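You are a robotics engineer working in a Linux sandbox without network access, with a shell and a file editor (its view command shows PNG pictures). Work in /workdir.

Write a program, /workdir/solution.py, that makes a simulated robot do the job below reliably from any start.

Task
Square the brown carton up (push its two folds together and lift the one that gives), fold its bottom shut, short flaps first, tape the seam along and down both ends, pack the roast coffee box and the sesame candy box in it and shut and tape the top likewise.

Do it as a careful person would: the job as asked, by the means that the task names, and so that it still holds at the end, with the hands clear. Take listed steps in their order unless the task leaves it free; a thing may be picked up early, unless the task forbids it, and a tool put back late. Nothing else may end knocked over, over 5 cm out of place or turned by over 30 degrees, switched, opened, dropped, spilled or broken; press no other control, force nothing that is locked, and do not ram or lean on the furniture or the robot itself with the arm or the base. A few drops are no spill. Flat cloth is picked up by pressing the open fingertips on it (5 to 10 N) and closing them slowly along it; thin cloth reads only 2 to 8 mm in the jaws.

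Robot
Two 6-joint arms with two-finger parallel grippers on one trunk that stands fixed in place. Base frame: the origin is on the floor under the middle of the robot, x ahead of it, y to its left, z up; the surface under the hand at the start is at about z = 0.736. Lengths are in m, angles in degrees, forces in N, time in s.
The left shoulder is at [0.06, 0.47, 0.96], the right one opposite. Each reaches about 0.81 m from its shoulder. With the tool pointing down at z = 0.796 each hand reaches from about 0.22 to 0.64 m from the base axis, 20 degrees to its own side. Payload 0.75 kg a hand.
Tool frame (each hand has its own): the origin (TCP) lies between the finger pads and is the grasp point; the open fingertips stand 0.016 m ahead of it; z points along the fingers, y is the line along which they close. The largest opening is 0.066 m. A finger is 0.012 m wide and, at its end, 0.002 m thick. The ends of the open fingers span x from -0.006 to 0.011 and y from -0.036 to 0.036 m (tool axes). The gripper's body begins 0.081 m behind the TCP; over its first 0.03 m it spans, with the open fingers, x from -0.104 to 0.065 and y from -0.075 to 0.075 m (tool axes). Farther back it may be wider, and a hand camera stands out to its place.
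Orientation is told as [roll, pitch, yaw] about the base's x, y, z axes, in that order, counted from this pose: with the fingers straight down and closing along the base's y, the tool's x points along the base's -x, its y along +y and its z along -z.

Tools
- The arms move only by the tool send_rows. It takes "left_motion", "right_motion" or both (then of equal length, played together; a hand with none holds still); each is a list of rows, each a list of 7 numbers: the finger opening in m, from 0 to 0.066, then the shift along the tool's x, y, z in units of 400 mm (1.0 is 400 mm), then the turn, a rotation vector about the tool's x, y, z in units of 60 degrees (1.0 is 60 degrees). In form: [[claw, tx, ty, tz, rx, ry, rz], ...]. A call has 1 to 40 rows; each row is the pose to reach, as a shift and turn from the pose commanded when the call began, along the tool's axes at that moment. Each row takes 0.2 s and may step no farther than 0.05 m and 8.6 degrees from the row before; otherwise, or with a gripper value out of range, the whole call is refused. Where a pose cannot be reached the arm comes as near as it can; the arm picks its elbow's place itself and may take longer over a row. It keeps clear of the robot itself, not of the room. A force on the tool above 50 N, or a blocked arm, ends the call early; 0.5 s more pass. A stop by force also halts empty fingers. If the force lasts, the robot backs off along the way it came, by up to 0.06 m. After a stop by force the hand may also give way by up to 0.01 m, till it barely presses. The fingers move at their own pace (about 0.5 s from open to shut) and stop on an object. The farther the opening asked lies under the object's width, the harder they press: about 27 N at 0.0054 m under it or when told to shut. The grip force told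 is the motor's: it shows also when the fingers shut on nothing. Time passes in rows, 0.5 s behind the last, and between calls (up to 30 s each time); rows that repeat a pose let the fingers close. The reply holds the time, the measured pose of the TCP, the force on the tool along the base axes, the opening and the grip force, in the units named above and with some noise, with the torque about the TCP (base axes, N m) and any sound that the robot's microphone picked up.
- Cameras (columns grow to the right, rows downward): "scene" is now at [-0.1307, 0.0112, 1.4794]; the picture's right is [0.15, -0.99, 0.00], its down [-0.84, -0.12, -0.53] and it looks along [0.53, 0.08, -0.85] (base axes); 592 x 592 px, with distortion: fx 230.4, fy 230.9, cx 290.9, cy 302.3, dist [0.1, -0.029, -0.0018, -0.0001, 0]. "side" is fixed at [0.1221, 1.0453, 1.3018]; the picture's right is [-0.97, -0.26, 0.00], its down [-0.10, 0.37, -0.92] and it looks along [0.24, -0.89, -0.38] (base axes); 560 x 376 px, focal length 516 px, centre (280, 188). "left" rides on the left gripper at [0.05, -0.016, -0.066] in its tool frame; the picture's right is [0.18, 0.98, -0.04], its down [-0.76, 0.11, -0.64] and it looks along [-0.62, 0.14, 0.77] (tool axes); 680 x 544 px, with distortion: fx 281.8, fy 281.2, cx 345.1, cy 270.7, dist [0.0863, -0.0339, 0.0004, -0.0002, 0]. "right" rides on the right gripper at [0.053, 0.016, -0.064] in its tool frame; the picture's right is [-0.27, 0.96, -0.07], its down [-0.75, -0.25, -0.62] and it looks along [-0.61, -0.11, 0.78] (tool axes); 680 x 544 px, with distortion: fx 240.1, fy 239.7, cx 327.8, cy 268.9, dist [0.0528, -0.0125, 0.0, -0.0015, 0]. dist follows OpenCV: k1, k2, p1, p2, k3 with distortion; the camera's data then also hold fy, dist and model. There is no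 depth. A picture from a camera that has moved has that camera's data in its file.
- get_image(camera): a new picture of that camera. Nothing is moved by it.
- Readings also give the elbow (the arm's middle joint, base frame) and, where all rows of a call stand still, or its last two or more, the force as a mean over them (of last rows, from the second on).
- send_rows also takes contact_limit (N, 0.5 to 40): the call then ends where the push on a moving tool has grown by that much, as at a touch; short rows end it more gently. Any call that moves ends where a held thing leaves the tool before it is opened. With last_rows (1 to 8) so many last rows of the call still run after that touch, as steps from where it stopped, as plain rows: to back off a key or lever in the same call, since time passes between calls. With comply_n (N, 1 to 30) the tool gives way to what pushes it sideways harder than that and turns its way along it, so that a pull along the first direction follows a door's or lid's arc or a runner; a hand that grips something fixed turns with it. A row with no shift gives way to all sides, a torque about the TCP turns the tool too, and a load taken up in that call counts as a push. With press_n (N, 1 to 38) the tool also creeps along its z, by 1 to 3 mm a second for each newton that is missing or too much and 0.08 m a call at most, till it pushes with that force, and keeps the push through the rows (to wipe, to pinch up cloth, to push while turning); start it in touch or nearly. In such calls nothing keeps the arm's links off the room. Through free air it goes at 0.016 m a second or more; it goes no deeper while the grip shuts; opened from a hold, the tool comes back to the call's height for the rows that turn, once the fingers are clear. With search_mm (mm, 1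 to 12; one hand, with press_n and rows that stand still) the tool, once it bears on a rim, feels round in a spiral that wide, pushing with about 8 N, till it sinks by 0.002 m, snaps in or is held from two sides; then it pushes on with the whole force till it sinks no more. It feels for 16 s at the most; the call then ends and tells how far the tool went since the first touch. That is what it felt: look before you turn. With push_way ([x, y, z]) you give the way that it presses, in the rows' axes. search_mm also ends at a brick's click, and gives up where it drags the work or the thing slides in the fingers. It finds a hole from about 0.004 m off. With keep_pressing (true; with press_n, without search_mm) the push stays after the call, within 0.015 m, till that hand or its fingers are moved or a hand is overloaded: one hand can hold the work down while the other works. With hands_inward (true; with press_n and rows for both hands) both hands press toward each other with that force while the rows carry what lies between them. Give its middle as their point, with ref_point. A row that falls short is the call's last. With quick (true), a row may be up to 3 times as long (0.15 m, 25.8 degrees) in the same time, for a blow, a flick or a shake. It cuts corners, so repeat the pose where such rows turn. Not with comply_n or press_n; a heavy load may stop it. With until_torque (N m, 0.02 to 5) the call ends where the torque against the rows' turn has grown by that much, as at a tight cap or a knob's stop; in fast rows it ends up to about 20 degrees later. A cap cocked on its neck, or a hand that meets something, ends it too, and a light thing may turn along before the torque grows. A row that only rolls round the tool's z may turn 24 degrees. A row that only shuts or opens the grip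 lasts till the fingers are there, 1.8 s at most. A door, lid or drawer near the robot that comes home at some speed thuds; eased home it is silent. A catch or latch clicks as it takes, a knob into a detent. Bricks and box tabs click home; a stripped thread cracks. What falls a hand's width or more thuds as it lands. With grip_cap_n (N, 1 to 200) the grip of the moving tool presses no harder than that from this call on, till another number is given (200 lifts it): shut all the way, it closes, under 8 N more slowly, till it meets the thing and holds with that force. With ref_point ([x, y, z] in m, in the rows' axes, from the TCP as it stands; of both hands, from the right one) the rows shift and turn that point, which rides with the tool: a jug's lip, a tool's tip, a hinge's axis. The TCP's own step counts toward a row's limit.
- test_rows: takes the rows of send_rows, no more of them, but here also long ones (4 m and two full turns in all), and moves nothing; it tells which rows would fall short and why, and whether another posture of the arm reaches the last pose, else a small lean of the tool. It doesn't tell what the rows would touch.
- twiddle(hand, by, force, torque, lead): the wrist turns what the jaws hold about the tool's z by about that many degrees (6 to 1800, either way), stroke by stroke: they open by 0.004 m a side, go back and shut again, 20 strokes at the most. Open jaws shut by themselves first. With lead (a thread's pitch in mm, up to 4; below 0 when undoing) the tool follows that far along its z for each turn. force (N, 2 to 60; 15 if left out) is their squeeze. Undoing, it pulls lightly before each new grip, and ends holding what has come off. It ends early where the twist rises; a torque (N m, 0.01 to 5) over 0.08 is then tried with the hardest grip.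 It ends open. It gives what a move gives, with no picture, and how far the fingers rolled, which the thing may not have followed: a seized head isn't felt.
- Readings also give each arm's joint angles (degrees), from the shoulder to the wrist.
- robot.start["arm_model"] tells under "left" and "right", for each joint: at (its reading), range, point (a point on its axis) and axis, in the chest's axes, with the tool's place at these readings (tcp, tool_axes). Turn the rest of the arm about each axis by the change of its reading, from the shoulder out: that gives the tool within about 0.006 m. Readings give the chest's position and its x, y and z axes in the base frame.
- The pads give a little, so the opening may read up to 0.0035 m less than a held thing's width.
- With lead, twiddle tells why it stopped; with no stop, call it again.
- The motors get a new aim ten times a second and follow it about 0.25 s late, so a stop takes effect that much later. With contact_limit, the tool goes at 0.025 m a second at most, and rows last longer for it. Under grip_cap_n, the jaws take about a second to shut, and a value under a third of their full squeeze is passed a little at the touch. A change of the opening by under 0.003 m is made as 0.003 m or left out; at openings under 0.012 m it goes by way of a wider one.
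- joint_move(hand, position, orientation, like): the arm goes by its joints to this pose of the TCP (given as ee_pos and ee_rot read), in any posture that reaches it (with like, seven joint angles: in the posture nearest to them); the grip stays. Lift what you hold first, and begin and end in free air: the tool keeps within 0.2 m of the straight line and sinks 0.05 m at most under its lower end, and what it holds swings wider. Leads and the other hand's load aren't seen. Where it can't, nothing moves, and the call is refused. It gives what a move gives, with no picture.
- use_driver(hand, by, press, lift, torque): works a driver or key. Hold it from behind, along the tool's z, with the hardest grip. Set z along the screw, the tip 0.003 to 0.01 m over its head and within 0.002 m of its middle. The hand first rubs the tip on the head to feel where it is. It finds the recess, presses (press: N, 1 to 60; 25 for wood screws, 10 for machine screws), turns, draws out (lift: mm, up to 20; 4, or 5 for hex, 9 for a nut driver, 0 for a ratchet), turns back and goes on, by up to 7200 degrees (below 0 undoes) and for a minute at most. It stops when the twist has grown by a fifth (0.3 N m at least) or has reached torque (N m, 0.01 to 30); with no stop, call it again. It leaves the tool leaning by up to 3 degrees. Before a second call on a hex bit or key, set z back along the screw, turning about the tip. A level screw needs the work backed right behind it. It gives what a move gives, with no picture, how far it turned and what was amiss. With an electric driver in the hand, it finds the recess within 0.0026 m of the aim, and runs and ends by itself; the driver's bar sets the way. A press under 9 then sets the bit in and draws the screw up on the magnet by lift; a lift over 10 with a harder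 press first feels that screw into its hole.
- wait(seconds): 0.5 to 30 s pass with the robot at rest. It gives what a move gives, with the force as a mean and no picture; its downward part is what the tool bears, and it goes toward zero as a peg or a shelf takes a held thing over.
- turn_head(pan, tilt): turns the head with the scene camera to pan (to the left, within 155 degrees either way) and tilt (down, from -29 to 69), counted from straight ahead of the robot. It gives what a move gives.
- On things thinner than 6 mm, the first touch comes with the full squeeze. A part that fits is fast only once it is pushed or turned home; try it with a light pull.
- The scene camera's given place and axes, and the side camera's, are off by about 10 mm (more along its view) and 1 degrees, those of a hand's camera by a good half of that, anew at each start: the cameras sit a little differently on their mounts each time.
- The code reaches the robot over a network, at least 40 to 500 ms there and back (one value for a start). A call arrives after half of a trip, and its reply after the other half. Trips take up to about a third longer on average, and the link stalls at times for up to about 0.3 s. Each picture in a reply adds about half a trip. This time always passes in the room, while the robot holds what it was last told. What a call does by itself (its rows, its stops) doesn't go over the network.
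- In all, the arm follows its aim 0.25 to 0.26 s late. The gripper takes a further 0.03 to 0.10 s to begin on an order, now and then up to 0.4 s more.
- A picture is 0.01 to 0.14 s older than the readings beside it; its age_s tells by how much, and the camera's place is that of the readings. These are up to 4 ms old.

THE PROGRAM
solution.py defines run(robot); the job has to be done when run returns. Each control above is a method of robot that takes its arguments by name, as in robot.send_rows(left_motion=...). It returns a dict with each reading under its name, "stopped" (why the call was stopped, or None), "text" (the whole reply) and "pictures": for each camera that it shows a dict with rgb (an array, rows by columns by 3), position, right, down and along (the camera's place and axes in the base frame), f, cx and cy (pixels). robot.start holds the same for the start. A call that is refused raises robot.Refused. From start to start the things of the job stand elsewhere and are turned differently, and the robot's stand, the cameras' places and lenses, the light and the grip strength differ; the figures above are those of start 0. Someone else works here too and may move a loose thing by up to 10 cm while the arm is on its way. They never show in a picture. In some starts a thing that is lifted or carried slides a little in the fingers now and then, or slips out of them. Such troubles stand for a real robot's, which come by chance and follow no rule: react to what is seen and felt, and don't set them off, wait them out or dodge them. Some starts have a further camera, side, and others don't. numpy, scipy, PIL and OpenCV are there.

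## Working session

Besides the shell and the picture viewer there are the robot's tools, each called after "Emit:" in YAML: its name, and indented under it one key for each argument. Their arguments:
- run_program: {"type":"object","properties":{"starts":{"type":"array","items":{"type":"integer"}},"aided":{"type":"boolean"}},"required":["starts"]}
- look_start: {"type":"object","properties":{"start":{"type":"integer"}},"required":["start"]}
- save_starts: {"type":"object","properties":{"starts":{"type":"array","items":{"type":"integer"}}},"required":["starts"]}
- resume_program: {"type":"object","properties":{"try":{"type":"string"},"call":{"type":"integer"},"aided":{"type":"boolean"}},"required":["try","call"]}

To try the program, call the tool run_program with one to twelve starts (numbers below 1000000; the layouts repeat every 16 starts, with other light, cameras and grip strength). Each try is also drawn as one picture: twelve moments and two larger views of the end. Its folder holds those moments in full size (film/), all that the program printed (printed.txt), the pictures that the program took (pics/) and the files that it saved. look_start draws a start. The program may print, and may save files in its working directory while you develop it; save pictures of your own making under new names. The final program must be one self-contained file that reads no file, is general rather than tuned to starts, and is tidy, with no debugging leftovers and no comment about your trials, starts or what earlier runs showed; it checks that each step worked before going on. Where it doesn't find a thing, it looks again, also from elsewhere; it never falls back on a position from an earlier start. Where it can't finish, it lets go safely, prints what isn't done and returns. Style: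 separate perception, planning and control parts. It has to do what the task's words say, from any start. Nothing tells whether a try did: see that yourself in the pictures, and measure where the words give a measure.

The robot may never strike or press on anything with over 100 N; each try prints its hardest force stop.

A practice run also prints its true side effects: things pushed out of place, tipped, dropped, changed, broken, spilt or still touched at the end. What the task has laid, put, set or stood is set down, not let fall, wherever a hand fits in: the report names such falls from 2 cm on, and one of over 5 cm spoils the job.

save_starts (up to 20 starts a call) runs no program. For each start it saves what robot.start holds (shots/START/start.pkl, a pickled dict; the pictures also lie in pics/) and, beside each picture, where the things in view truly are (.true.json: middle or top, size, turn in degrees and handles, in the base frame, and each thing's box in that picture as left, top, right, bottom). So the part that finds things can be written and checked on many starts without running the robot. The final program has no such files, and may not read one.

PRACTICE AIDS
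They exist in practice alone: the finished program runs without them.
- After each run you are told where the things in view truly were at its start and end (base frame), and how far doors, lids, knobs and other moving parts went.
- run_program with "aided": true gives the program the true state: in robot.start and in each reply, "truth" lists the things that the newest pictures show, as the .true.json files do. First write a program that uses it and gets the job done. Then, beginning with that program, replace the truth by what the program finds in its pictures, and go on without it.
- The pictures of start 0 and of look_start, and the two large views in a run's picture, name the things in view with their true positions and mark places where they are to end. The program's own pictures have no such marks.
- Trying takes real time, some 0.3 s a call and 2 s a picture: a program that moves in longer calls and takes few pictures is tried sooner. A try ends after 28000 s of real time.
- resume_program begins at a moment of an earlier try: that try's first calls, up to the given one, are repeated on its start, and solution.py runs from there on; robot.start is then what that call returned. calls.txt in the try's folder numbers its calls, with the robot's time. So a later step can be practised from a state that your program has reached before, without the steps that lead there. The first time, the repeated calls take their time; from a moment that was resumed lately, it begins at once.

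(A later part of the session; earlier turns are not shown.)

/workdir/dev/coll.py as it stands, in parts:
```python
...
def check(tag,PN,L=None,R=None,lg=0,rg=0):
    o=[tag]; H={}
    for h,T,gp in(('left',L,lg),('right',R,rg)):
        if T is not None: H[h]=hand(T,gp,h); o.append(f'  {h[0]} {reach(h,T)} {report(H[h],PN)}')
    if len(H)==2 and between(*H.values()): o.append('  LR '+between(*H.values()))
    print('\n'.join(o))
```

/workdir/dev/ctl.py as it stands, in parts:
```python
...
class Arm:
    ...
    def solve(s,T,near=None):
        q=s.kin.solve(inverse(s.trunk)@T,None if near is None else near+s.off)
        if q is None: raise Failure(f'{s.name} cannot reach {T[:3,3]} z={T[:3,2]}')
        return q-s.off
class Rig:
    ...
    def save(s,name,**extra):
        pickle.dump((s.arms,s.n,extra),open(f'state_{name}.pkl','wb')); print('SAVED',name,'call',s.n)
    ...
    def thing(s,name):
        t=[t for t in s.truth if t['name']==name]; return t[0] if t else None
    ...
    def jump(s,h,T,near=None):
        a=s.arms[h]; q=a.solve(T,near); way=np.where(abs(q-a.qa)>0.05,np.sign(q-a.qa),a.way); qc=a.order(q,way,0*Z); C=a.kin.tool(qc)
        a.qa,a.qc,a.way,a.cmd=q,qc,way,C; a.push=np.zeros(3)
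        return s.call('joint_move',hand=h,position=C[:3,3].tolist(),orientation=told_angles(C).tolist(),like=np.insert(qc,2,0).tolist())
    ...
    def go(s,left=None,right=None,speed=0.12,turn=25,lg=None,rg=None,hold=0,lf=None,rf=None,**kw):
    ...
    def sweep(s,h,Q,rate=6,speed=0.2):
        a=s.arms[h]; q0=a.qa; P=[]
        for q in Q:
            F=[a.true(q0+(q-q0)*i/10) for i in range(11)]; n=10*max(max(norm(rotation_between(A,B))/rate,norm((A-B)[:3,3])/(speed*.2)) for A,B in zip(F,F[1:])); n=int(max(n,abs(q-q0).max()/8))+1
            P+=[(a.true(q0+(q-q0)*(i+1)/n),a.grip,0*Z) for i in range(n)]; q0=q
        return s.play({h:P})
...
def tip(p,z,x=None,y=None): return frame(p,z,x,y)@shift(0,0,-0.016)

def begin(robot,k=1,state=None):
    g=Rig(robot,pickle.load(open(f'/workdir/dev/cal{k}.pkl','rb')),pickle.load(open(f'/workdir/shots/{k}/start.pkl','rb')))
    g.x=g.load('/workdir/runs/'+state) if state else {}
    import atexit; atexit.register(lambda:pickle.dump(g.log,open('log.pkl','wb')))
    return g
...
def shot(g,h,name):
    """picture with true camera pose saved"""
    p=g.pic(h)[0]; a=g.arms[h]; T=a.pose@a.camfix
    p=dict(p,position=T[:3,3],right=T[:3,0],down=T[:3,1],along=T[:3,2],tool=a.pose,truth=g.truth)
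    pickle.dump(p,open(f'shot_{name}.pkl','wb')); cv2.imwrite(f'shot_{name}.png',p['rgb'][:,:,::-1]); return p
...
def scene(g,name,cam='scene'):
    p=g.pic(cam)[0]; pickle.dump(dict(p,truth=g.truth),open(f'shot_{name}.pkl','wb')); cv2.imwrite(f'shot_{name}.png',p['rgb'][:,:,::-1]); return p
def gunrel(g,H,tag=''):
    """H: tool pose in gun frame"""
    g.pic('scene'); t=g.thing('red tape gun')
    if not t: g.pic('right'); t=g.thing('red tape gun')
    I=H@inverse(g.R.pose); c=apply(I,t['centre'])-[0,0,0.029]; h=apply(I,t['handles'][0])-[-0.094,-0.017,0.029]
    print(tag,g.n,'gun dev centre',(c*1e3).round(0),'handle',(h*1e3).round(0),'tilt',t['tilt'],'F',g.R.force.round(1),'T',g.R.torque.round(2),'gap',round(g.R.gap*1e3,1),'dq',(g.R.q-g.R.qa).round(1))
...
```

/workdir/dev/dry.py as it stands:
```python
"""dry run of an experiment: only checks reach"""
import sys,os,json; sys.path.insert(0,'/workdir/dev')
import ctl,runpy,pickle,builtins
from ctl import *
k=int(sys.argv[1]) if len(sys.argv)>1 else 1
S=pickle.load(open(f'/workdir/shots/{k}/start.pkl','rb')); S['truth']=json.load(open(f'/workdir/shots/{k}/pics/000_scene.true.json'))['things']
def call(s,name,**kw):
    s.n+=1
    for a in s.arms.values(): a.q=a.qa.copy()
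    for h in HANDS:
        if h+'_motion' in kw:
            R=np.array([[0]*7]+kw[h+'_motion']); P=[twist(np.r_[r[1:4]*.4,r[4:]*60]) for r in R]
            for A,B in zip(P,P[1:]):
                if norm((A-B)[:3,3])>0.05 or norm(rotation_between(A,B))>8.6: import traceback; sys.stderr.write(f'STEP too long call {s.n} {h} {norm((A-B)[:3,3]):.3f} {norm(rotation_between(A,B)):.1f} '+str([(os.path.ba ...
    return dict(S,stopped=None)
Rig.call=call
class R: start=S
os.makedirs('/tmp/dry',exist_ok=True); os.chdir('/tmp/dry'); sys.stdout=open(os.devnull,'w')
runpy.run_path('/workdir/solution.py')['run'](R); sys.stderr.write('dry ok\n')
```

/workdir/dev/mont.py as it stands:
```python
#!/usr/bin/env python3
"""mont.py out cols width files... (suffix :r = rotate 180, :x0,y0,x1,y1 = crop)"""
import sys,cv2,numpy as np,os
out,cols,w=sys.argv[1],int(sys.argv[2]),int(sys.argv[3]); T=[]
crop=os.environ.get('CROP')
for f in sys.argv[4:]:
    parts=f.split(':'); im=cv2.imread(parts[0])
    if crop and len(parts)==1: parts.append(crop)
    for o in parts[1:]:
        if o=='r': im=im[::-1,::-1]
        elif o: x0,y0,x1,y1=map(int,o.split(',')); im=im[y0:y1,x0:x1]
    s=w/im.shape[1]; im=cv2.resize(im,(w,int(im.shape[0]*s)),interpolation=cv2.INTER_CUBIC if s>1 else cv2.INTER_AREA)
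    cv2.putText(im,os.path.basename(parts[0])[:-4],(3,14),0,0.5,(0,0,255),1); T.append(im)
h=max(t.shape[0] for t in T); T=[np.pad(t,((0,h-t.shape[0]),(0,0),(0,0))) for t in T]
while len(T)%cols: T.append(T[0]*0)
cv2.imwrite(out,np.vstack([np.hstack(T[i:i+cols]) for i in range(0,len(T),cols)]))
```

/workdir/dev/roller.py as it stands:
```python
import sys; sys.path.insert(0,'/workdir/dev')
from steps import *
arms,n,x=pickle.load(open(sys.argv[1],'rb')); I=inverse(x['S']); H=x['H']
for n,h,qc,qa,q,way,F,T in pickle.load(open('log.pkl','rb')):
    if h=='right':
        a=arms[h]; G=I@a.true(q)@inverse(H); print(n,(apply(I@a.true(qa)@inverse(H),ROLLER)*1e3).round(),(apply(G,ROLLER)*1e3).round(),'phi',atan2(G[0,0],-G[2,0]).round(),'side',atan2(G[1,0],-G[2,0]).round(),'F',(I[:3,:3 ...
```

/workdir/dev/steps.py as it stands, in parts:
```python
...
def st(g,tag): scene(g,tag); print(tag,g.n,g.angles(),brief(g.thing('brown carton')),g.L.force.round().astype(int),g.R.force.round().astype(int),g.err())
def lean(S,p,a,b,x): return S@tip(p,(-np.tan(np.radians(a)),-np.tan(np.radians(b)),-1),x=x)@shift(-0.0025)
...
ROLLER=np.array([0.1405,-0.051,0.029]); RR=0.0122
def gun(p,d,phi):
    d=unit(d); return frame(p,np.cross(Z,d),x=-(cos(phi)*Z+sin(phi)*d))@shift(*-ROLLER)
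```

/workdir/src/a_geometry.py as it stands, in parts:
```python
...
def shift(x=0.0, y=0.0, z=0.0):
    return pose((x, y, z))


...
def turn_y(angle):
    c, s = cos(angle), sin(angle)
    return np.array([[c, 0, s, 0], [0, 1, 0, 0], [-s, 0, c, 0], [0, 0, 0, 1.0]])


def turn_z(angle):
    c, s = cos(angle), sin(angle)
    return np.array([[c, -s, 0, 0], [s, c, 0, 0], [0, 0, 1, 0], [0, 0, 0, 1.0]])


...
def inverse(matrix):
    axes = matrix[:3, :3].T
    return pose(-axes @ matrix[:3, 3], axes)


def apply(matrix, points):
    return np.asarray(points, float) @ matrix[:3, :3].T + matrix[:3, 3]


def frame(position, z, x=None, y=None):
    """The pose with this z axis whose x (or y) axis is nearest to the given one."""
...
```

View /workdir/view/a.png

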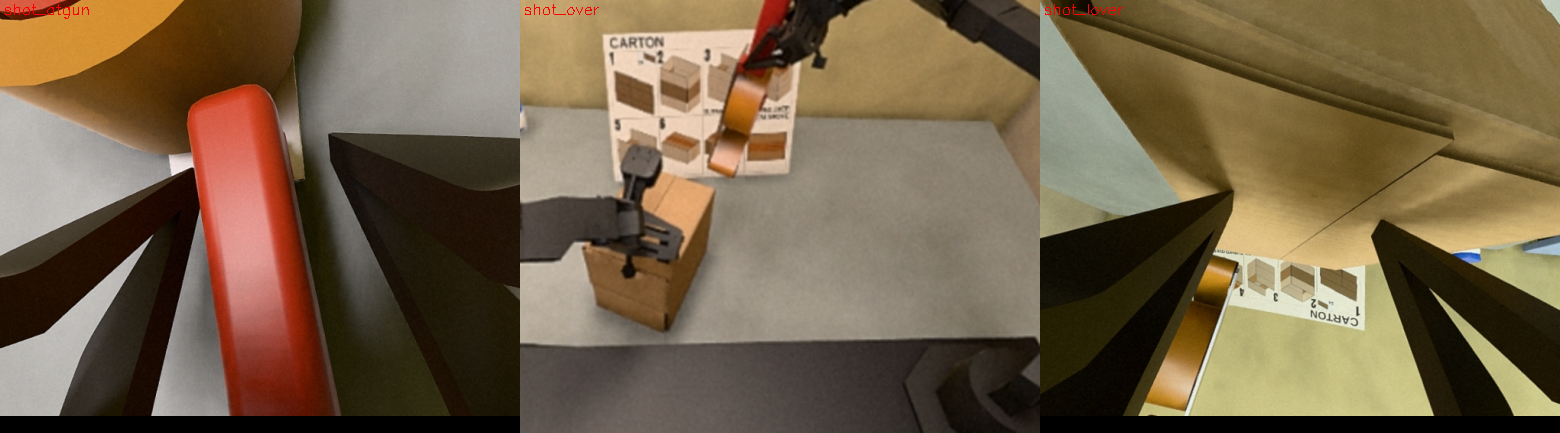

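```bash
cd /workdir
cat > solution.py <<'E'
import sys; sys.path.insert(0,'/workdir/dev')
from steps import *
def run(robot):
    g=begin(robot,1,'038_start1/state_over.pkl'); N=g.x['N']; H=g.x['H']; S=shift(-0.002,0.001)@g.x['S']; u=S[:3,0]; R=g.R
    H=inverse(shift(.002-.035,-.001,.029)@turn_y(7.3)@shift(.035,0,-.029))@H
    R.weight=4.1; R.com=apply(inverse(H),(0.005,0,0.027)); R.point=apply(inverse(H),ROLLER)
    P=lambda x,z,phi:S@gun((x,0.003,z),-X,phi)@H
    def at(): return apply(inverse(S)@R.pose,R.point)
    def see(t): print(t,g.n); scene(g,t); shot(g,'left','l'+t)
    e=0.114+RR
    g.go(right=[P(0.15,0,0),P(0.145,-0.055,0)],speed=0.1); g.go(right=P(e,-0.055,0),speed=0.04); g.go(rf=-3*u,lf=-20*Z+2*u); g.go(rf=-6*u,lf=-20*Z+4*u)
    for z in(-0.04,-0.02,0): g.go(right=P(e,z,0),speed=0.03)
    g.save('wall',S=S,N=N,H=H)
    for z in(0.004,0.008,0.012,0.016):
        g.go(right=P(e,z,0),rf=-4*u,speed=0.03)
        if at()[0]<0.105: break
    g.go(right=P(min(0.105,at()[0]),RR,0),rf=-8*Z,lf=-20*Z); see('edge')
    g.go(right=P(0.06,RR,0),speed=0.03); g.go(right=P(0.02,RR,5),speed=0.03,rf=-12*Z); see('along'); g.save('along',S=S,N=N,H=H)
    g.go(lf=0*Z); g.go(shift(0,0,0.03)@g.L.aim); st(g,'lifted')
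    A=lambda z:lean(S,(-0.02,0.06,z),0,42,Y)
    g.go(S@shift(0,0.13,0.02)@inverse(S)@g.L.aim,lg=0); g.jump('left',A(0.05)@shift(0,0,-0.03)); g.go([A(0.02),A(0.003)],speed=0.06); g.go(lf=-15*Z); st(g,'aside')
    for x,phi in((-0.03,25),(-0.08,45),(-0.11,60)): g.go(right=P(x,RR,phi),speed=0.04,rf=-6*Z)
    see('near'); g.save('near',S=S,N=N,H=H)
    g.go(right=P(-e,0.004,65),rf=-2*Z,speed=0.03); g.go(right=P(-e,-0.004,68),rf=4*u,lf=-15*Z-3*u,speed=0.03)
    for z in(-0.02,-0.04,-0.055): g.go(right=P(-e,z,72),rf=6*u,speed=0.03)
    see('down'); st(g,'down'); gunrel(g,H,'down'); g.save('down',S=S,N=N,H=H)
E
python3 dev/dry.py
```

```text
Traceback (most recent call last):
  File "/workdir/dev/dry.py", line 19, in <module>
    runpy.run_path('/workdir/solution.py')['run'](R); sys.stderr.write('dry ok\n')
    ~~~~~~~~~~~~~~~~~~~~~~~~~~~~~~~~~~~~~~~~~~~~~^^^
  File "/workdir/solution.py", line 11, in run
    g.go(right=[P(0.15,0,0),P(0.145,-0.055,0)],speed=0.1); g.go(right=P(e,-0.055,0),speed=0.04); g.go(rf=-3*u,lf=-20*Z+2*u); g.go(rf=-6*u,lf=-20*Z+4*u)
    ~~~~^^^^^^^^^^^^^^^^^^^^^^^^^^^^^^^^^^^^^^^^^^^^^^^^^
  File "/workdir/dev/ctl.py", line 92, in go
    return s.play({h:p+[p[-1]]*hold for h,p in P.items()},**kw)
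           ~~~~~~^^^^^^^^^^^^^^^^^^^^^^^^^^^^^^^^^^^^^^^^^^^^^^
  File "/workdir/dev/ctl.py", line 61, in play
    q2=a.solve(T,q); way=np.clip(way+(q2-q)/0.15,-1,1); q=q2
  File "/workdir/dev/ctl.py", line 29, in solve
    if q is None: raise Failure(f'{s.name} cannot reach {T[:3,3]} z={T[:3,2]}')
                  ^^^^^^^^^^^^^^^^^^^^^^^^^^^^^^^^^^^^^^^^^^^^^^^^^^^^^^^^^^^^^
a_geometry.Failure: right cannot reach [ 0.549 -0.057  1.108] z=[ 0.265  0.596 -0.758]
```

```bash
cd /workdir && sed -i 's/\[P(0.15,0,0),P(0.145,-0.055,0)\]/[shift(-0.03,-0.07,0)@P(0.145,-0.03,0),P(0.145,-0.055,0)]/' solution.py && python3 dev/dry.py
```

```text
dry ok
```

Emit:
resume_program:
  try: "runs/038_start1"
  call: 150
  aided: true

```text
start 1: the program ran to its end; ended at 279 s after 40 calls; force stops 0; side effects: gift carton back bottom is still touched; parcel gun is still touched; picture: runs/039_start1/film.png
truly, at the start (base frame, m): brown carton middle [0.355, -0.009, 0.745], turned -109.0 degrees; roast coffee box middle [0.574, 0.076, 0.774], turned 138.0 degrees; brown carton inside top [0.313, 0.005, 0.821], turned -109.0 degrees; sesame candy box middle [0.395, 0.201, 0.764], turned 95.0 degrees; brown carton back wall middle [0.307, -0.152, 0.754], turned to 178.0 degrees (shut 90.0, open 0.0); brown carton back top flap middle [0.392, -0.18, 0.754], turned to 0.0 degrees (shut 90.0, open 0.0); brown carton back bottom flap middle [0.223, -0.123, 0.754], turned to 0.0 degrees (shut 90.0, open 0.0); brown carton front top flap middle [0.439, -0.038, 0.745], turned to 0.0 degrees (shut 90.0, open 0.0); brown carton left wall middle [0.366, 0.024, 0.751], turned to 2.0 degrees (shut 90.0, open 0.0); brown carton front bottom flap middle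 [0.271, 0.019, 0.745], turned to 0.0 degrees (shut 90.0, open 0.0); brown carton left top flap middle [0.447, -0.003, 0.751], turned to 0.0 degrees (shut 90.0, open 0.0); brown carton left bottom flap middle [0.286, 0.051, 0.751], turned to 0.0 degrees (shut 90.0, open 0.0); red tape gun middle [0.488, -0.407, 0.772], turned 14.0 degrees
truly, at the end (base frame, m): brown carton middle [0.345, -0.062, 0.869], turned -24.0 degrees; roast coffee box middle [0.499, 0.419, 0.774], turned 138.0 degrees; brown carton inside top [0.376, 0.008, 0.914], turned -24.0 degrees; sesame candy box middle [0.356, 0.47, 0.764], turned 95.0 degrees; brown carton back bottom flap middle [0.397, 0.041, 0.92], turned to 90.3 degrees (shut 90.0, open 0.0); red tape gun middle [0.159, 0.106, 0.953], turned -27.0 degrees; brown carton back wall middle [0.412, 0.076, 0.869], turned to 92.2 degrees (shut 90.0, open 0.0); brown carton left bottom flap middle [0.311, 0.036, 0.916], turned to 90.0 degrees (shut 90.0, open 0.0); brown carton front bottom flap middle [0.36, -0.027, 0.92], turned to 90.3 degrees (shut 90.0, open 0.0); brown carton left wall middle [0.276, 0.053, 0.869], turned to 87.8 degrees (shut 90.0, open 0.0); brown carton back top flap middle [0.412, 0.076, 0.781], turned to 1.1 degrees (shut 90.0, open 0.0); brown carton right wall middle [0.481, -0.038, 0.869], turned to 87.8 degrees (shut 90.0, open 0.0); brown carton left top flap middle [0.276, 0.053, 0.784], turned to -1.1 degrees (shut 90.0, open 0.0); brown carton front top flap middle [0.345, -0.062, 0.781], turned to -0.1 degrees (shut 90.0, open 0.0); carton leaflet middle [0.757, -0.111, 0.876], turned -88.0 degrees
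truly, parts that move: brown carton back wall turns from 90 (shut) to 0 (open) degrees: 178 at the start, 92.2 to 178 on the way, 92.2 at the end; brown carton back top flap turns from 90 (shut) to 0 (open) degrees: 0 at the start, 0 to 2.5 on the way, 1.1 at the end; brown carton back bottom flap turns from 90 (shut) to 0 (open) degrees: 0 at the start, 0 to 90.3 on the way, 90.3 at the end; brown carton front top flap turns from 90 (shut) to 0 (open) degrees: 0 at the start, -1.2 to 0.7 on the way, -0.1 at the end; brown carton left wall turns from 90 (shut) to 0 (open) degrees: 2 at the start, 2 to 87.8 on the way, 87.8 at the end; brown carton front bottom flap turns from 90 (shut) to 0 (open) degrees: 0 at the start, 0 to 90.3 on the way, 90.3 at the end; brown carton left top flap turns from 90 (shut) to 0 (open) degrees: 0 at the start, -1.1 to 0 on the way, -1.1 at the end; brown carton left bottom flap turns from 90 (shut) to 0 (open) degrees: 0 at the start, 0 to 90 on the way, 90 at the end
  ! 155 {'heard': 'rip'}
  ! 156 {'heard': 'rip'}
  ! 157 {'heard': 'rip'}
SAVED wall call 157
  ! 162 {'heard': 'rip'}
edge 162
  ! 165 {'heard': 'rip'}
  ! 166 {'heard': 'rip'}
along 166
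SAVED along call 168
lifted 171 bbf=90 btf=2 bw=92 fbf=90 ftf=-1 lbf=90 ltf=-1 lw=88 rbf=90 rw=88 ([0.344, -0.06, 0.869], -24.0, 90) [ 0  0 -2] [6 4 9] le[-1 -1  2] re[ 5 -3  1]
aside 176 bbf=90 btf=2 bw=92 fbf=90 ftf=-0 lbf=90 ltf=-1 lw=88 rbf=90 rw=88 ([0.344, -0.061, 0.869], -24.0, 90) [ 5 -4 14] [4 4 9] le[ 0 -1  2] re[ 5 -3  2]
  ! 177 {'heard': 'rip, rip, rip'}
  ! 178 {'heard': 'rip, rip'}
  ! 179 {'heard': 'rip'}
near 179
SAVED near call 181
  ! 183 {'heard': 'rip'}
  ! 184 {'heard': 'rip'}
  ! 185 {'heard': 'rip'}
down 186
down 189 bbf=90 btf=1 bw=92 fbf=90 ftf=-0 lbf=90 ltf=-1 lw=88 rbf=90 rw=88 ([0.345, -0.062, 0.869], -24.0, 90) [ 3 -2 12] [-4  3 -2] le[ 0 -2  2] re[ 6 -1 -4]
down 190 gun dev centre [ 2. -3.  2.] handle [ 2.  2. -1.] tilt 90 F [-3.8  3.2 -1.9] T [ 0.11  0.54 -0.12] gap 22.2 dq [-0.5  0.5 -0.1 -0.2  0.2 -0.6]
SAVED down call 190
```

```bash
cd /workdir/runs/039_start1 && python3 ../../dev/mont.py ../../view/a.png 3 480 shot_edge.png:210,170,450,370 shot_lifted.png:210,170,450,370 shot_near.png:180,170,420,370 shot_down.png:180,190,420,390 shot_lnear.png shot_ldown.png; python3 ../../dev/roller.py state_down.pkl | cut -c1-120
```

```text
151 [145.   3. -55.] [144.   2. -57.] phi -0.0 side -0.0 F [ -7. -10.  -9.] T [0.05 0.04 0.02] dq [-0.1  1.   1.6 -0.4  
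152 [126.   3. -55.] [129.   1. -56.] phi 0.0 side -0.0 F [ 9. 12. -1.] T [-0.02  0.02  0.05] dq [-0.5  2.8  0.7 -0.2  0
153 [126.   3. -55.] [127.  -0. -57.] phi 0.0 side -1.0 F [ 6.  4. -5.] T [ 0.11 -0.52  0.05] dq [-1.7  2.8  0.6 -1.4  0
154 [126.   3. -55.] [118.   4. -57.] phi -0.0 side -0.0 F [11. 11. -2.] T [-0.13 -0.82  0.1 ] dq [-2.2  2.8  0.7 -2.  -
155 [126.   3. -40.] [114.   5. -46.] phi -1.0 side -0.0 F [ -0. -10.  -8.] T [ 0.11 -0.81  0.06] dq [-2.1  0.6  2.6 -1.
156 [126.   3. -20.] [114.   6. -24.] phi -1.0 side -1.0 F [ -3. -13.  -9.] T [ 0.06 -0.67  0.09] dq [-2.2  1.1  1.5 -1.
157 [126.   3.  -0.] [114.   7.  -3.] phi -1.0 side -1.0 F [ -3. -12. -11.] T [ 0.1  -0.68  0.07] dq [-2.1  1.2  1.2 -1.
158 [126.   3.   4.] [113.   7.   2.] phi -1.0 side -0.0 F [-2. -8. -6.] T [ 0.   -0.25  0.06] dq [-1.1  0.9  1.4 -0.9  
159 [126.   3.   8.] [113.   8.   8.] phi -1.0 side 0.0 F [ -4. -12.  -8.] T [ 0.05 -0.37  0.02] dq [-1.1  0.2  2.7 -0.8
160 [126.   3.  12.] [113.   7.  11.] phi -1.0 side -0.0 F [ -4. -12.  -8.] T [ 0.05 -0.31  0.05] dq [-1.1  0.4  2.3 -0.
161 [126.   3.  16.] [100.  10.  14.] phi -1.0 side -0.0 F [ -7. -11.  -9.] T [ 0.11 -0.04 -0.01] dq [-0.2 -0.   3.4 -0.
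162 [100.   3.  12.] [100.   4.  15.] phi -0.0 side 0.0 F [ 6. 11.  6.] T [ 0.04  0.4  -0.01] dq [-0.3  1.3  0.2  0.6 -0
165 [60.  3. 12.] [67.  2. 14.] phi 1.0 side 0.0 F [5. 9. 8.] T [-0.12  0.14  0.1 ] dq [-0.6  0.9  0.8  0.2 -0.6 -0.4]
166 [20.  3. 12.] [28.  4. 14.] phi 6.0 side 0.0 F [4. 7. 9.] T [-0.01  0.07  0.06] dq [-0.8  0.8 -0.5  0.3 -0.2 -0.3]
169 [20.  3. 12.] [29.  3. 13.] phi 6.0 side 0.0 F [3. 6. 8.] T [-0.02  0.06  0.06] dq [-0.8  0.8 -0.4  0.2 -0.2 -0.3]
170 [20.  3. 12.] [28.  3. 13.] phi 6.0 side 0.0 F [3. 6. 9.] T [0.04 0.08 0.09] dq [-0.7  0.8 -0.4  0.2 -0.2 -0.2]
172 [20.  3. 12.] [28.  3. 13.] phi 6.0 side 0.0 F [3. 6. 8.] T [-0.03  0.09  0.07] dq [-0.7  0.8 -0.4  0.2 -0.2 -0.2]
173 [20.  3. 12.] [28.  3. 13.] phi 6.0 side 0.0 F [4. 6. 9.] T [0.04 0.04 0.07] dq [-0.7  0.8 -0.4  0.2 -0.2 -0.2]
174 [20.  3. 12.] [28.  3. 14.] phi 6.0 side 0.0 F [2. 6. 9.] T [-0.03  0.06  0.06] dq [-0.7  0.7 -0.4  0.2 -0.2 -0.2]
175 [20.  3. 12.] [28.  3. 14.] phi 6.0 side 0.0 F [2. 6. 9.] T [-0.01  0.02  0.03] dq [-0.7  0.7 -0.4  0.2 -0.2 -0.2]
177 [-30.   3.  12.] [-25.   4.  14.] phi 25.0 side 0.0 F [1. 1. 6.] T [-0.04 -0.27  0.03] dq [-0.6  0.1  0.2 -0.1 -0.4 
178 [-80.   3.  12.] [-78.   3.  11.] phi 45.0 side -0.0 F [ 5. -7. -1.] T [-0.07 -0.4   0.11] dq [-0.4  0.3  1.5 -0.2 -
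179 [-110.    3.   12.] [-109.    3.   11.] phi 60.0 side -0.0 F [ 7. -8. -0.] T [ 0.01 -0.38  0.09] dq [-0.4  0.2  1.7 
182 [-126.    3.    4.] [-129.    2.   -3.] phi 64.0 side -1.0 F [  7. -11.  -5.] T [0.04 0.47 0.  ] dq [-0.2  0.9  1.5 
183 [-126.    3.   -4.] [-122.    3.   -5.] phi 68.0 side -1.0 F [-2. -1. -2.] T [-0.07  0.67 -0.03] dq [ 0.8  0.9  0.5 
184 [-126.    3.  -20.] [-119.    3.  -22.] phi 73.0 side -2.0 F [-0. -5. -3.] T [-0.1   0.76  0.03] dq [ 1.4  0.8  1.  
185 [-126.    3.  -40.] [-119.    3.  -41.] phi 73.0 side -2.0 F [-3. -1. -2.] T [-0.05  0.62 -0.11] dq [ 1.5  0.9  0.2 
186 [-126.    3.  -55.] [-120.    2.  -56.] phi 73.0 side -2.0 F [-5.  1. -2.] T [-0.12  0.54 -0.12] dq [ 1.6  1.1 -0.1 
```

View /workdir/view/a.png

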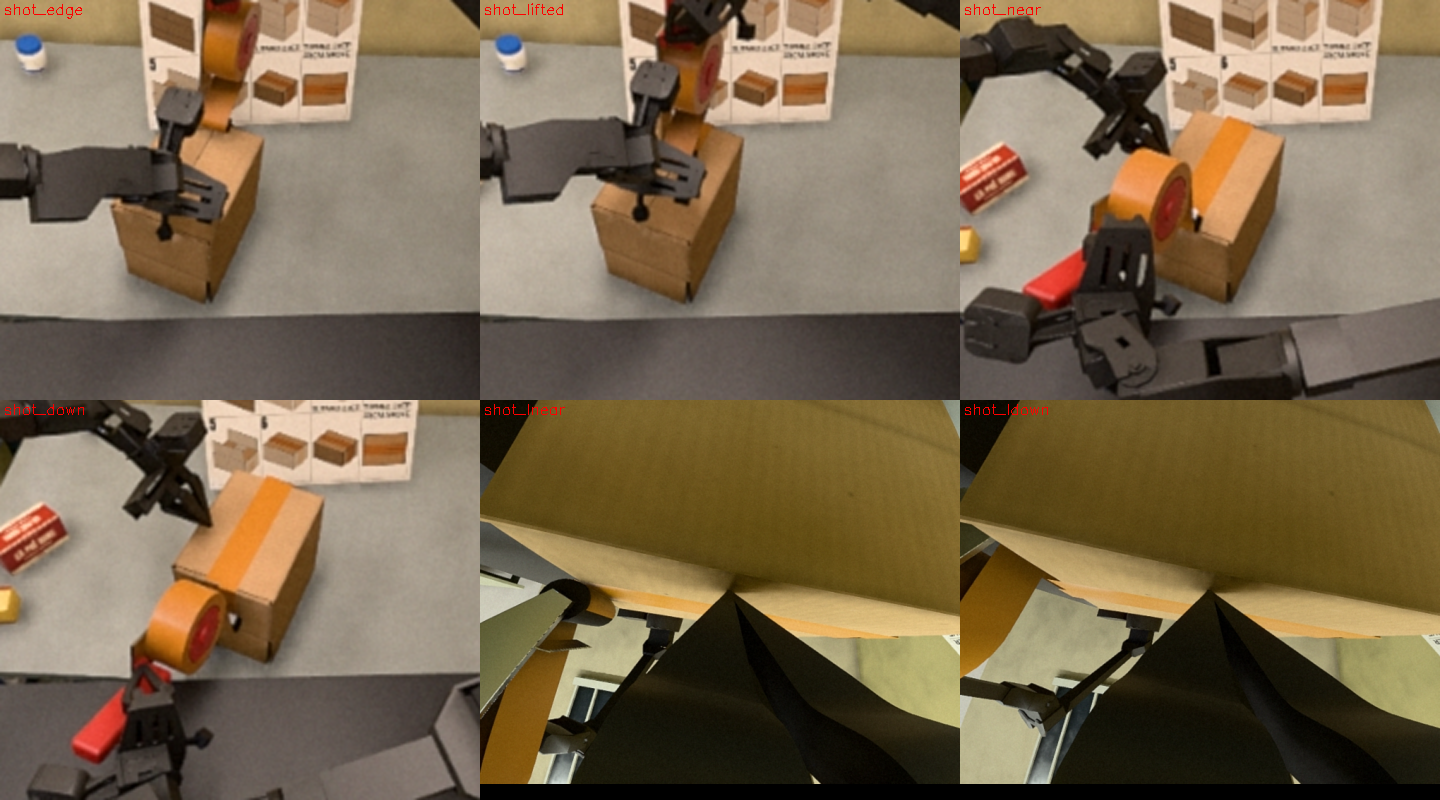

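```bash
cd /workdir
cat > solution.py <<'E'
import sys; sys.path.insert(0,'/workdir/dev')
from steps import *
def run(robot):
    g=begin(robot,1,'039_start1/state_down.pkl'); N=g.x['N']; H=g.x['H']; S=g.x['S']; u=S[:3,0]; R=g.R
    P=lambda x,z,phi:S@gun((x,0.003,z),-X,phi)@H
    e=0.114+RR
    for phi in(60,50,45,40,35,30,25,20):
        r=g.go(right=P(-e,-0.055,phi),rf=4*u,speed=0.03); print(phi,g.n)
        if 'snap' in (r.get('heard') or ''): break
    st(g,'tilt'); gunrel(g,H,'tilt')
    for x in(-0.14,-0.16,-0.19): g.go(right=P(x,-0.045,phi),rf=0*u,lf=-15*Z,speed=0.03); print(x,g.n)
    g.go(right=shift(0,-0.2,0.05)@R.aim); st(g,'away'); gunrel(g,H,'away'); g.save('cut',S=S,N=N,H=H)
E
python3 dev/dry.py
```

```text
dry ok
```

Emit:
resume_program:
  try: "runs/039_start1"
  call: 190
  aided: true

```text
start 1: the program ran to its end; ended at 292 s after 12 calls; force stops 0; side effects: gift carton back bottom is still touched; parcel gun is still touched; picture: runs/040_start1/film.png
truly, at the start (base frame, m): brown carton middle [0.355, -0.009, 0.745], turned -109.0 degrees; roast coffee box middle [0.574, 0.076, 0.774], turned 138.0 degrees; brown carton inside top [0.313, 0.005, 0.821], turned -109.0 degrees; sesame candy box middle [0.395, 0.201, 0.764], turned 95.0 degrees; brown carton back wall middle [0.307, -0.152, 0.754], turned to 178.0 degrees (shut 90.0, open 0.0); brown carton back top flap middle [0.392, -0.18, 0.754], turned to 0.0 degrees (shut 90.0, open 0.0); brown carton back bottom flap middle [0.223, -0.123, 0.754], turned to 0.0 degrees (shut 90.0, open 0.0); brown carton front top flap middle [0.439, -0.038, 0.745], turned to 0.0 degrees (shut 90.0, open 0.0); brown carton left wall middle [0.366, 0.024, 0.751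], turned to 2.0 degrees (shut 90.0, open 0.0); brown carton front bottom flap middle [0.271, 0.019, 0.745], turned to 0.0 degrees (shut 90.0, open 0.0); brown carton left top flap middle [0.447, -0.003, 0.751], turned to 0.0 degrees (shut 90.0, open 0.0); brown carton left bottom flap middle [0.286, 0.051, 0.751], turned to 0.0 degrees (shut 90.0, open 0.0); red tape gun middle [0.488, -0.407, 0.772], turned 14.0 degrees
truly, at the end (base frame, m): brown carton middle [0.345, -0.062, 0.869], turned -24.0 degrees; roast coffee box middle [0.499, 0.419, 0.774], turned 138.0 degrees; brown carton inside top [0.376, 0.008, 0.914], turned -24.0 degrees; sesame candy box middle [0.356, 0.47, 0.764], turned 95.0 degrees; brown carton back bottom flap middle [0.397, 0.041, 0.92], turned to 90.3 degrees (shut 90.0, open 0.0); red tape gun middle [0.158, -0.094, 1.063], turned -24.0 degrees; brown carton back wall middle [0.412, 0.076, 0.869], turned to 92.2 degrees (shut 90.0, open 0.0); brown carton left bottom flap middle [0.311, 0.036, 0.916], turned to 90.0 degrees (shut 90.0, open 0.0); brown carton front bottom flap middle [0.36, -0.027, 0.92], turned to 90.2 degrees (shut 90.0, open 0.0); brown carton left wall middle [0.276, 0.053, 0.869], turned to 87.8 degrees (shut 90.0, open 0.0); brown carton back top flap middle [0.412, 0.076, 0.781], turned to 1.0 degrees (shut 90.0, open 0.0); brown carton left top flap middle [0.276, 0.053, 0.784], turned to -1.1 degrees (shut 90.0, open 0.0); brown carton front top flap middle [0.345, -0.062, 0.781], turned to -0.1 degrees (shut 90.0, open 0.0); carton leaflet middle [0.757, -0.111, 0.876], turned -88.0 degrees
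truly, parts that move: brown carton back wall turns from 90 (shut) to 0 (open) degrees: 178 at the start, 92.2 to 178 on the way, 92.2 at the end; brown carton back top flap turns from 90 (shut) to 0 (open) degrees: 0 at the start, 0 to 2.5 on the way, 1 at the end; brown carton back bottom flap turns from 90 (shut) to 0 (open) degrees: 0 at the start, 0 to 90.3 on the way, 90.3 at the end; brown carton front top flap turns from 90 (shut) to 0 (open) degrees: 0 at the start, -1.2 to 0.1 on the way, -0.1 at the end; brown carton left wall turns from 90 (shut) to 0 (open) degrees: 2 at the start, 2 to 87.8 on the way, 87.8 at the end; brown carton front bottom flap turns from 90 (shut) to 0 (open) degrees: 0 at the start, 0 to 90.3 on the way, 90.2 at the end; brown carton left top flap turns from 90 (shut) to 0 (open) degrees: 0 at the start, -1.1 to 0 on the way, -1.1 at the end; brown carton left bottom flap turns from 90 (shut) to 0 (open) degrees: 0 at the start, 0 to 90 on the way, 90 at the end
60 191
50 192
45 193
  ! 194 {'heard': 'snap'}
40 194
tilt 195 bbf=90 btf=1 bw=92 fbf=90 ftf=-0 lbf=90 ltf=-1 lw=88 rbf=90 rw=88 ([0.345, -0.062, 0.869], -24.0, 90) [ 4 -2 12] [-3 12 -5] le[ 0 -2  3] re[ 7 -2  0]
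tilt 196 gun dev centre [ 2. -3.  2.] handle [ 2.  2. -1.] tilt 89 F [-3.1 11.8 -4.6] T [ 0.37  0.45 -0.15] gap 22.2 dq [-0.7 -0.1  0.1  0.1  0.1 -0.8]
-0.14 197
-0.16 198
-0.19 199
away 201 bbf=90 btf=1 bw=92 fbf=90 ftf=-0 lbf=90 ltf=-1 lw=88 rbf=90 rw=88 ([0.345, -0.062, 0.869], -24.0, 90) [ 3 -2 14] [-1  7 -2] le[ 0 -2  3] re[ 2  0 -2]
away 202 gun dev centre [ 4. -2.  2.] handle [3. 2. 1.] tilt 90 F [-0.9  6.7 -2.3] T [0.15 0.14 0.09] gap 21.9 dq [-0.2 -0.1  0.6 -0.4 -0.5  0.3]
SAVED cut call 202
```

```bash
cd /workdir
cd runs/040_start1; python3 ../../dev/mont.py ../../view/a.png 2 560 shot_tilt.png:180,190,420,390 shot_away.png:180,190,420,390
```

```text
(no output)
```

View /workdir/view/a.png

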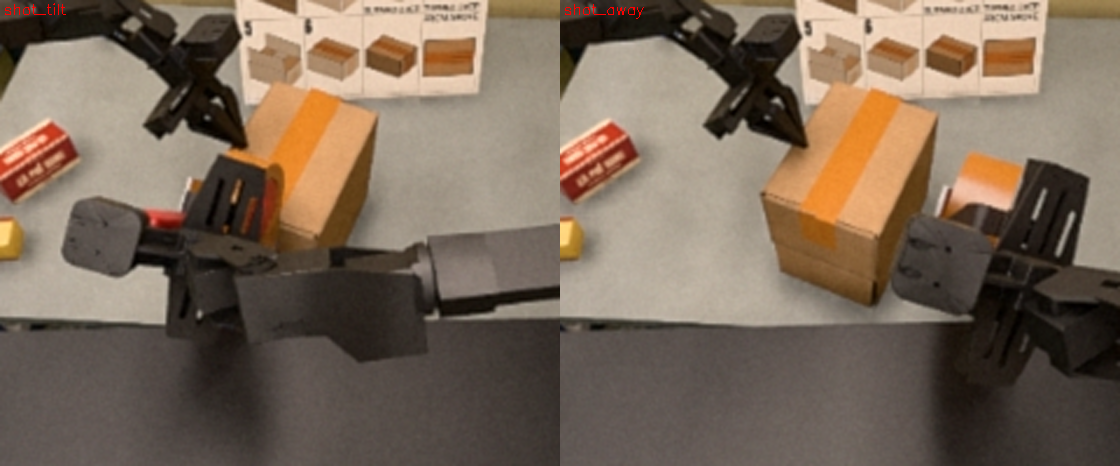

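```bash
cd /workdir && cat > /tmp/t3.py <<'E'
import sys,json; sys.path.insert(0,'/workdir/dev')
from coll import *
zt=0.7427
def q(h,T):
    k=KIN[h]; sv=k.limits.copy(); k.limits=sv*0+[-999,999]; r=k.solve(T); k.limits=sv; return None if r is None else r[1:].round().astype(int)
for yaw in(-24,-10):
  for c in(1,-1):
    print('yaw',yaw,'cam',c)
    for a in(0,30,60,90,120,150,180):
        B=shift(0.377,0,zt+0.11+0.06*sin(a)-0.04*a/180)@turn_z(yaw)@turn_y(a); t=22*cos(a)
        o=[q(h,B@tip((0,s*0.079,0),(0,-s*cos(t),-sin(t)),x=c*Z)) for h,s in(('left',1),('right',-1))]
        print('  ',a,*o)
E
python3 /tmp/t3.py
```

```text
yaw -24 cam 1
   0 [45 86 75 74 52] [  24  132  -25  -46 -170]
   30 [50 74 72 87 86] [  24  130  -44  -54 -131]
   60 [ 53  73  81  93 113] [  29  131  -39  -69 -107]
   90 [ 50  85  90  90 135] [ 32 134 -21 -77 -85]
   120 [ 45  95  95  79 159] [ 30 136  -4 -71 -60]
   150 [  43   96   88   70 -168] [ 28 135  -4 -56 -30]
   180 [  50   85   76   73 -132] [ 32 131 -23 -53   7]
yaw -24 cam -1
   0 [  45   86   75   74 -128] [ 24 132 -25 -46  10]
   30 [ 50  74  72  87 -94] [ 24 130 -44 -54  49]
   60 [ 53  73  81  93 -67] [ 29 131 -39 -69  73]
   90 [ 50  85  90  90 -45] [ 32 134 -21 -77  95]
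   120 [ 45  95  95  79 -21] [ 30 136  -4 -71 120]
   150 [43 96 88 70 12] [ 28 135  -4 -56 150]
   180 [50 85 76 73 48] [  32  131  -23  -53 -173]
yaw -10 cam 1
   0 [ 36 105  89  62  43] [ 28 125 123  50  25]
   30 [40 96 83 74 78] [ 29 119 109  60  62]
   60 [ 43  96  91  82 102] [ 33 120 116  71  85]
   90 [ 42 105 103  81 122] [ 34 126 -48 -76 -75]
   120 [ 38 113 112  72 146] [ 32 131 -33 -69 -51]
   150 [ 36 113 107  61 180] [ 30 130 -35 -56 -19]
   180 [  42  104   92   62 -143] [ 35 123 -53 -53  19]
yaw -10 cam -1
   0 [  36  105   89   62 -137] [  28  125  123   50 -155]
   30 [  40   96   83   74 -102] [  29  119  109   60 -118]
   60 [ 43  96  91  82 -78] [ 33 120 116  71 -95]
   90 [ 42 105 103  81 -58] [ 34 126 -48 -76 105]
   120 [ 38 113 112  72 -34] [ 32 131 -33 -69 129]
   150 [ 36 113 107  61   0] [ 30 130 -35 -56 161]
   180 [ 42 104  92  62  37] [  35  123  -53  -53 -161]
```

```bash
cd /workdir && cat >> dev/steps.py <<'E'
def turn_over(g,C,F=8):
    """C: frame on the table under the centre"""
    v=C[:3,1]
    def B(a,up=0.012): return C@shift(0,0,up+0.114*abs(sin(a))+0.09*abs(cos(a)))@turn_y(a)@shift(0,0,0.02)
    def J(s,a,up=0.012,out=0):
        ph=0 if s>0 else 200
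        return B(a,up)@turn_y(ph)@frame((0,s*(0.079+out),0),-s*Y,x=-Z if s>0 else -Z)@turn_y(22*cos(a+ph))@shift(-0.0025,0,-0.016)
    for h,s in(('left',1),('right',-1)):
        T=J(s,0,0.08,0.05); g.jump(h,T,near=None if s>0 else np.array([40,24,132,-25,-46,-150.])); print(h,g.arms[h].qa)
    g.go([J(1,0,0,0.03),J(1,0,0)],[J(-1,0,0,0.03),J(-1,0,0)],lg=0.066,rg=0.066,speed=0.07); st(g,'touch')
    g.go(lf=-F*v,rf=F*v); st(g,'clamp'); g.save('clamp',C=C)
    for A in((0,15,30,45),(60,75,90),(105,120,135),(150,165,180)):
        g.go([J(1,a) for a in A],[J(-1,a) for a in A],speed=0.08); st(g,f'a{A[-1]}')
    g.go(J(1,180,0),J(-1,180,0),speed=0.03); g.go(lf=0*v,rf=0*v); g.go(J(1,180,0,0.03),J(-1,180,0,0.03),speed=0.05); st(g,'turned'); g.save('turned',C=C)
E
cat > solution.py <<'E'
import sys; sys.path.insert(0,'/workdir/dev')
from steps import *
def run(robot):
    g=begin(robot,1,'040_start1/state_cut.pkl'); N=g.x['N']; H=g.x['H']; S=g.x['S']; u=S[:3,0]; R=g.R
    T=N@frame((-0.044,-0.0175,0.022),(sin(42),0,-cos(42)),x=X)
    g.go(lf=0*Z); g.go(shift(0,0.05,0.05)@g.L.aim)
    q0=R.solve(shift(0,0,0.04)@T,np.array([0,20,130,160,28,7.])); q1=np.r_[q0[0],-10,130,q0[3:]]; qm=np.r_[q0[0],-20,100,34,59,-49]
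    g.sweep('right',[qm,q1,q0]); gunrel(g,H,'back'); g.go(right=T,speed=0.03); R.weight=0; R.point=0*Z; g.go(right=T,hold=1); gunrel(g,H,'down'); g.go(rg=0.05,hold=2); g.go(right=T@shift(0,0,-0.09)); gunrel(g,H,'free'); print(g.thing('red tape gun'))
    g.save('back',S=S)
    turn_over(g,shift(0.378,0.007,zt)@turn_z(-24))
E
python3 dev/dry.py; cat > /tmp/t4.py <<'E'
import sys,json; sys.path.insert(0,'/workdir/dev')
from coll import *
zt=0.7427;C=shift(0.378,0.007,zt)@turn_z(-24)
def B(a,up=0.012): return C@shift(0,0,up+0.114*abs(sin(a))+0.09*abs(cos(a)))@turn_y(a)@shift(0,0,0.02)
def J(s,a,up=0.012,out=0):
    ph=0 if s>0 else 200
    return B(a,up)@turn_y(ph)@frame((0,s*(0.079+out),0),-s*Y,x=-Z if s>0 else -Z)@turn_y(22*cos(a+ph))@shift(-0.0025,0,-0.016)
for a in(0,45,90,135,180): check(str(a),{},J(1,a,0),J(-1,a,0),.066,.066); print(J(1,a,0)[:3,2],J(-1,a,0)[:3,2])
E
python3 /tmp/t4.py
```

```text
0
  l 0.480 [  26   44   87   74   74 -128] 
  r 0.311 [  43   28  130  -38  -52 -144] 
[-0.377 -0.847 -0.375] [ 0.27   0.904 -0.332]
45
  l 0.536 [ 25  53  67  75  93 -75] 
  r 0.310 [  39   29  130  -39  -69 -102] 
[-0.565 -0.803 -0.19 ] [ 0.268  0.961 -0.068]
90
  l 0.512 [ 24  58  76  90  90 -44] 
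  r 0.301 [ 48  37 132 -11 -77 -68] 
[-0.407 -0.914 -0.   ] [ 0.516  0.856 -0.045]
135
  l 0.456 [25 44 93 91 74 -3] 
  r 0.295 [ 51  23 133  -9 -48 -23] 
[-0.219 -0.957 -0.19 ] [ 0.514  0.8   -0.309]
180
  l 0.484 [26 50 85 75 73 47] d405-table 6
  r 0.319 [ 43  35 128 -36 -56  32] 
[-0.377 -0.847 -0.375] [ 0.27   0.904 -0.332]dry ok
```

```bash
cd /workdir && sed -i 's/@turn_y(a)@shift(0,0,0.02)/@turn_y(a)@shift(0,0,0.015)/; s/turn_y(22\*cos(a+ph))/turn_y(27*cos(a+ph))/' dev/steps.py && python3 dev/dry.py
```

```text
dry ok
```

Emit:
resume_program:
  try: "runs/040_start1"
  call: 202
  aided: true

```text
start 1: the program ran to its end; ended at 340 s after 29 calls; force stops 0; side effects: none; picture: runs/041_start1/film.png
truly, at the start (base frame, m): brown carton middle [0.355, -0.009, 0.745], turned -109.0 degrees; roast coffee box middle [0.574, 0.076, 0.774], turned 138.0 degrees; brown carton inside top [0.313, 0.005, 0.821], turned -109.0 degrees; sesame candy box middle [0.395, 0.201, 0.764], turned 95.0 degrees; brown carton back wall middle [0.307, -0.152, 0.754], turned to 178.0 degrees (shut 90.0, open 0.0); brown carton back top flap middle [0.392, -0.18, 0.754], turned to 0.0 degrees (shut 90.0, open 0.0); brown carton back bottom flap middle [0.223, -0.123, 0.754], turned to 0.0 degrees (shut 90.0, open 0.0); brown carton front top flap middle [0.439, -0.038, 0.745], turned to 0.0 degrees (shut 90.0, open 0.0); brown carton left wall middle [0.366, 0.024, 0.751], turned to 2.0 degrees (shut 90.0, open 0.0); brown carton front bottom flap middle [0.271, 0.019, 0.745], turned to 0.0 degrees (shut 90.0, open 0.0); brown carton left top flap middle [0.447, -0.003, 0.751], turned to 0.0 degrees (shut 90.0, open 0.0); brown carton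 left bottom flap middle [0.286, 0.051, 0.751], turned to 0.0 degrees (shut 90.0, open 0.0); red tape gun middle [0.488, -0.407, 0.772], turned 14.0 degrees
truly, at the end (base frame, m): brown carton middle [0.324, -0.053, 0.869], turned -24.0 degrees; roast coffee box middle [0.499, 0.419, 0.774], turned 138.0 degrees; brown carton inside top [0.355, 0.018, 0.914], turned -24.0 degrees; sesame candy box middle [0.356, 0.47, 0.764], turned 95.0 degrees; brown carton back top flap middle [0.391, 0.085, 0.781], turned to 1.0 degrees (shut 90.0, open 0.0); brown carton front top flap middle [0.324, -0.053, 0.781], turned to -0.1 degrees (shut 90.0, open 0.0); brown carton back wall middle [0.391, 0.086, 0.869], turned to 92.2 degrees (shut 90.0, open 0.0); brown carton front bottom flap middle [0.34, -0.018, 0.92], turned to 90.2 degrees (shut 90.0, open 0.0); brown carton back bottom flap middle [0.376, 0.051, 0.92], turned to 90.2 degrees (shut 90.0, open 0.0); brown carton right top flap middle [0.46, -0.028, 0.784], turned to 0.6 degrees (shut 90.0, open 0.0); brown carton right wall middle [0.46, -0.028, 0.869], turned to 87.8 degrees (shut 90.0, open 0.0); brown carton left bottom flap middle [0.29, 0.045, 0.916], turned to 89.9 degrees (shut 90.0, open 0.0); brown carton left top flap middle [0.255, 0.062, 0.784], turned to -0.9 degrees (shut 90.0, open 0.0); brown carton left wall middle [0.256, 0.062, 0.869], turned to 87.8 degrees (shut 90.0, open 0.0); red tape gun middle [0.491, -0.409, 0.772], turned 13.0 degrees; carton leaflet middle [0.757, -0.111, 0.876], turned -88.0 degrees
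truly, parts that move: brown carton back wall turns from 90 (shut) to 0 (open) degrees: 178 at the start, 92.2 to 178 on the way, 92.2 at the end; brown carton back top flap turns from 90 (shut) to 0 (open) degrees: 0 at the start, 0 to 1.1 on the way, 1 at the end; brown carton back bottom flap turns from 90 (shut) to 0 (open) degrees: 0 at the start, 0 to 90.3 on the way, 90.2 at the end; brown carton front top flap turns from 90 (shut) to 0 (open) degrees: 0 at the start, -0.1 to 0 on the way, -0.1 at the end; brown carton left wall turns from 90 (shut) to 0 (open) degrees: 2 at the start, 2 to 87.8 on the way, 87.8 at the end; brown carton front bottom flap turns from 90 (shut) to 0 (open) degrees: 0 at the start, 0 to 90.3 on the way, 90.2 at the end; brown carton left top flap turns from 90 (shut) to 0 (open) degrees: 0 at the start, -1.1 to 0 on the way, -0.9 at the end; brown carton left bottom flap turns from 90 (shut) to 0 (open) degrees: 0 at the start, 0 to 90 on the way, 89.9 at the end
back 207 gun dev centre [ 1.  1. -0.] handle [ 2.  2. -0.] tilt 8 F [ 1.7  0.9 -1.8] T [-0.2   0.33  0.04] gap 21.9 dq [-0.4  0.2  0.3 -0.4 -0.1  0.5]
down 210 gun dev centre [-0.  1.  4.] handle [ 1.  2. -7.] tilt 0 F [-3.6  0.6  1.6] T [ 0.09 -0.17 -0.02] gap 21.9 dq [-0.3  0.1  0.   0.2  0.4 -0.5]
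free 213 gun dev centre [ 69.   1. -53.] handle [ 70.   1. -65.] tilt 0 F [ 3.6 -0.1 -3.5] T [-0.02 -0.05  0.01] gap 49.8 dq [-0.   0.2  0.2  1.7  0.2 -1.5]
{'name': 'red tape gun', 'centre': [0.491, -0.409, 0.772], 'size': [0.307, 0.125, 0.058], 'yaw': 13.0, 'tilt': 0, 'foot_top_z': [0.743, 0.801], 'handles': [[0.404, -0.447, 0.772]]}
SAVED back call 213
left [  20.265   33.365   86.946   67.06    77.745 -120.356]
right [  38.258    6.172  137.21   -57.942  -40.759 -122.869]
touch 217 bbf=90 btf=1 bw=92 fbf=90 ftf=-0 lbf=90 ltf=-1 lw=88 rw=88 ([0.344, -0.06, 0.869], -23.0, 90) [-5  5  2] [-5 -6  2] le[ 3  3 -1] re[ 1 -2 -4]
clamp 219 bbf=90 btf=1 bw=92 fbf=90 ftf=-0 lbf=90 ltf=-1 lw=88 rw=88 ([0.345, -0.06, 0.871], -23.0, 91) [-1 13  1] [ -8 -14   3] le[ 5  3 -2] re[ 0 -2 -5]
SAVED clamp call 219
a45 221 bbf=90 btf=1 bw=92 fbf=90 ftf=-0 lbf=90 ltf=-1 lw=88 rw=88 ([0.35, -0.066, 0.899], -23.0, 91) [-5  9  1] [-1 -6  2] le[1 0 0] re[-2 -1 -2]
a90 223 bbf=90 btf=0 bw=92 fbf=90 ftf=-0 lbf=90 ltf=-1 lw=88 rw=88 ([0.354, -0.066, 0.869], -23.0, 90) [4 4 2] [-2 -5  3] le[2 0 2] re[-3  0 -1]
a135 225 bbf=90 btf=0 bw=92 fbf=90 ftf=-0 lbf=90 ltf=-1 lw=88 rw=88 ([0.344, -0.06, 0.901], -24.0, 90) [ 9  7 -4] [ -6 -10  -4] le[3 3 0] re[ 1  0 -1]
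a180 227 bbf=90 btf=1 bw=92 fbf=90 ftf=-0 lbf=90 ltf=-1 lw=88 rw=88 ([0.324, -0.053, 0.87], -24.0, 90) [-2 12  2] [ -8 -11   3] le[ 1  3 -1] re[-1 -2 -2]
turned 231 bbf=90 btf=1 bw=92 fbf=90 ftf=-0 lbf=90 ltf=-1 lw=88 rw=88 ([0.324, -0.053, 0.869], -24.0, 90) [ 1 -1 -1] [ 2  3 -5] le[ 2 -1  0] re[-1  1  1]
SAVED turned call 231
```

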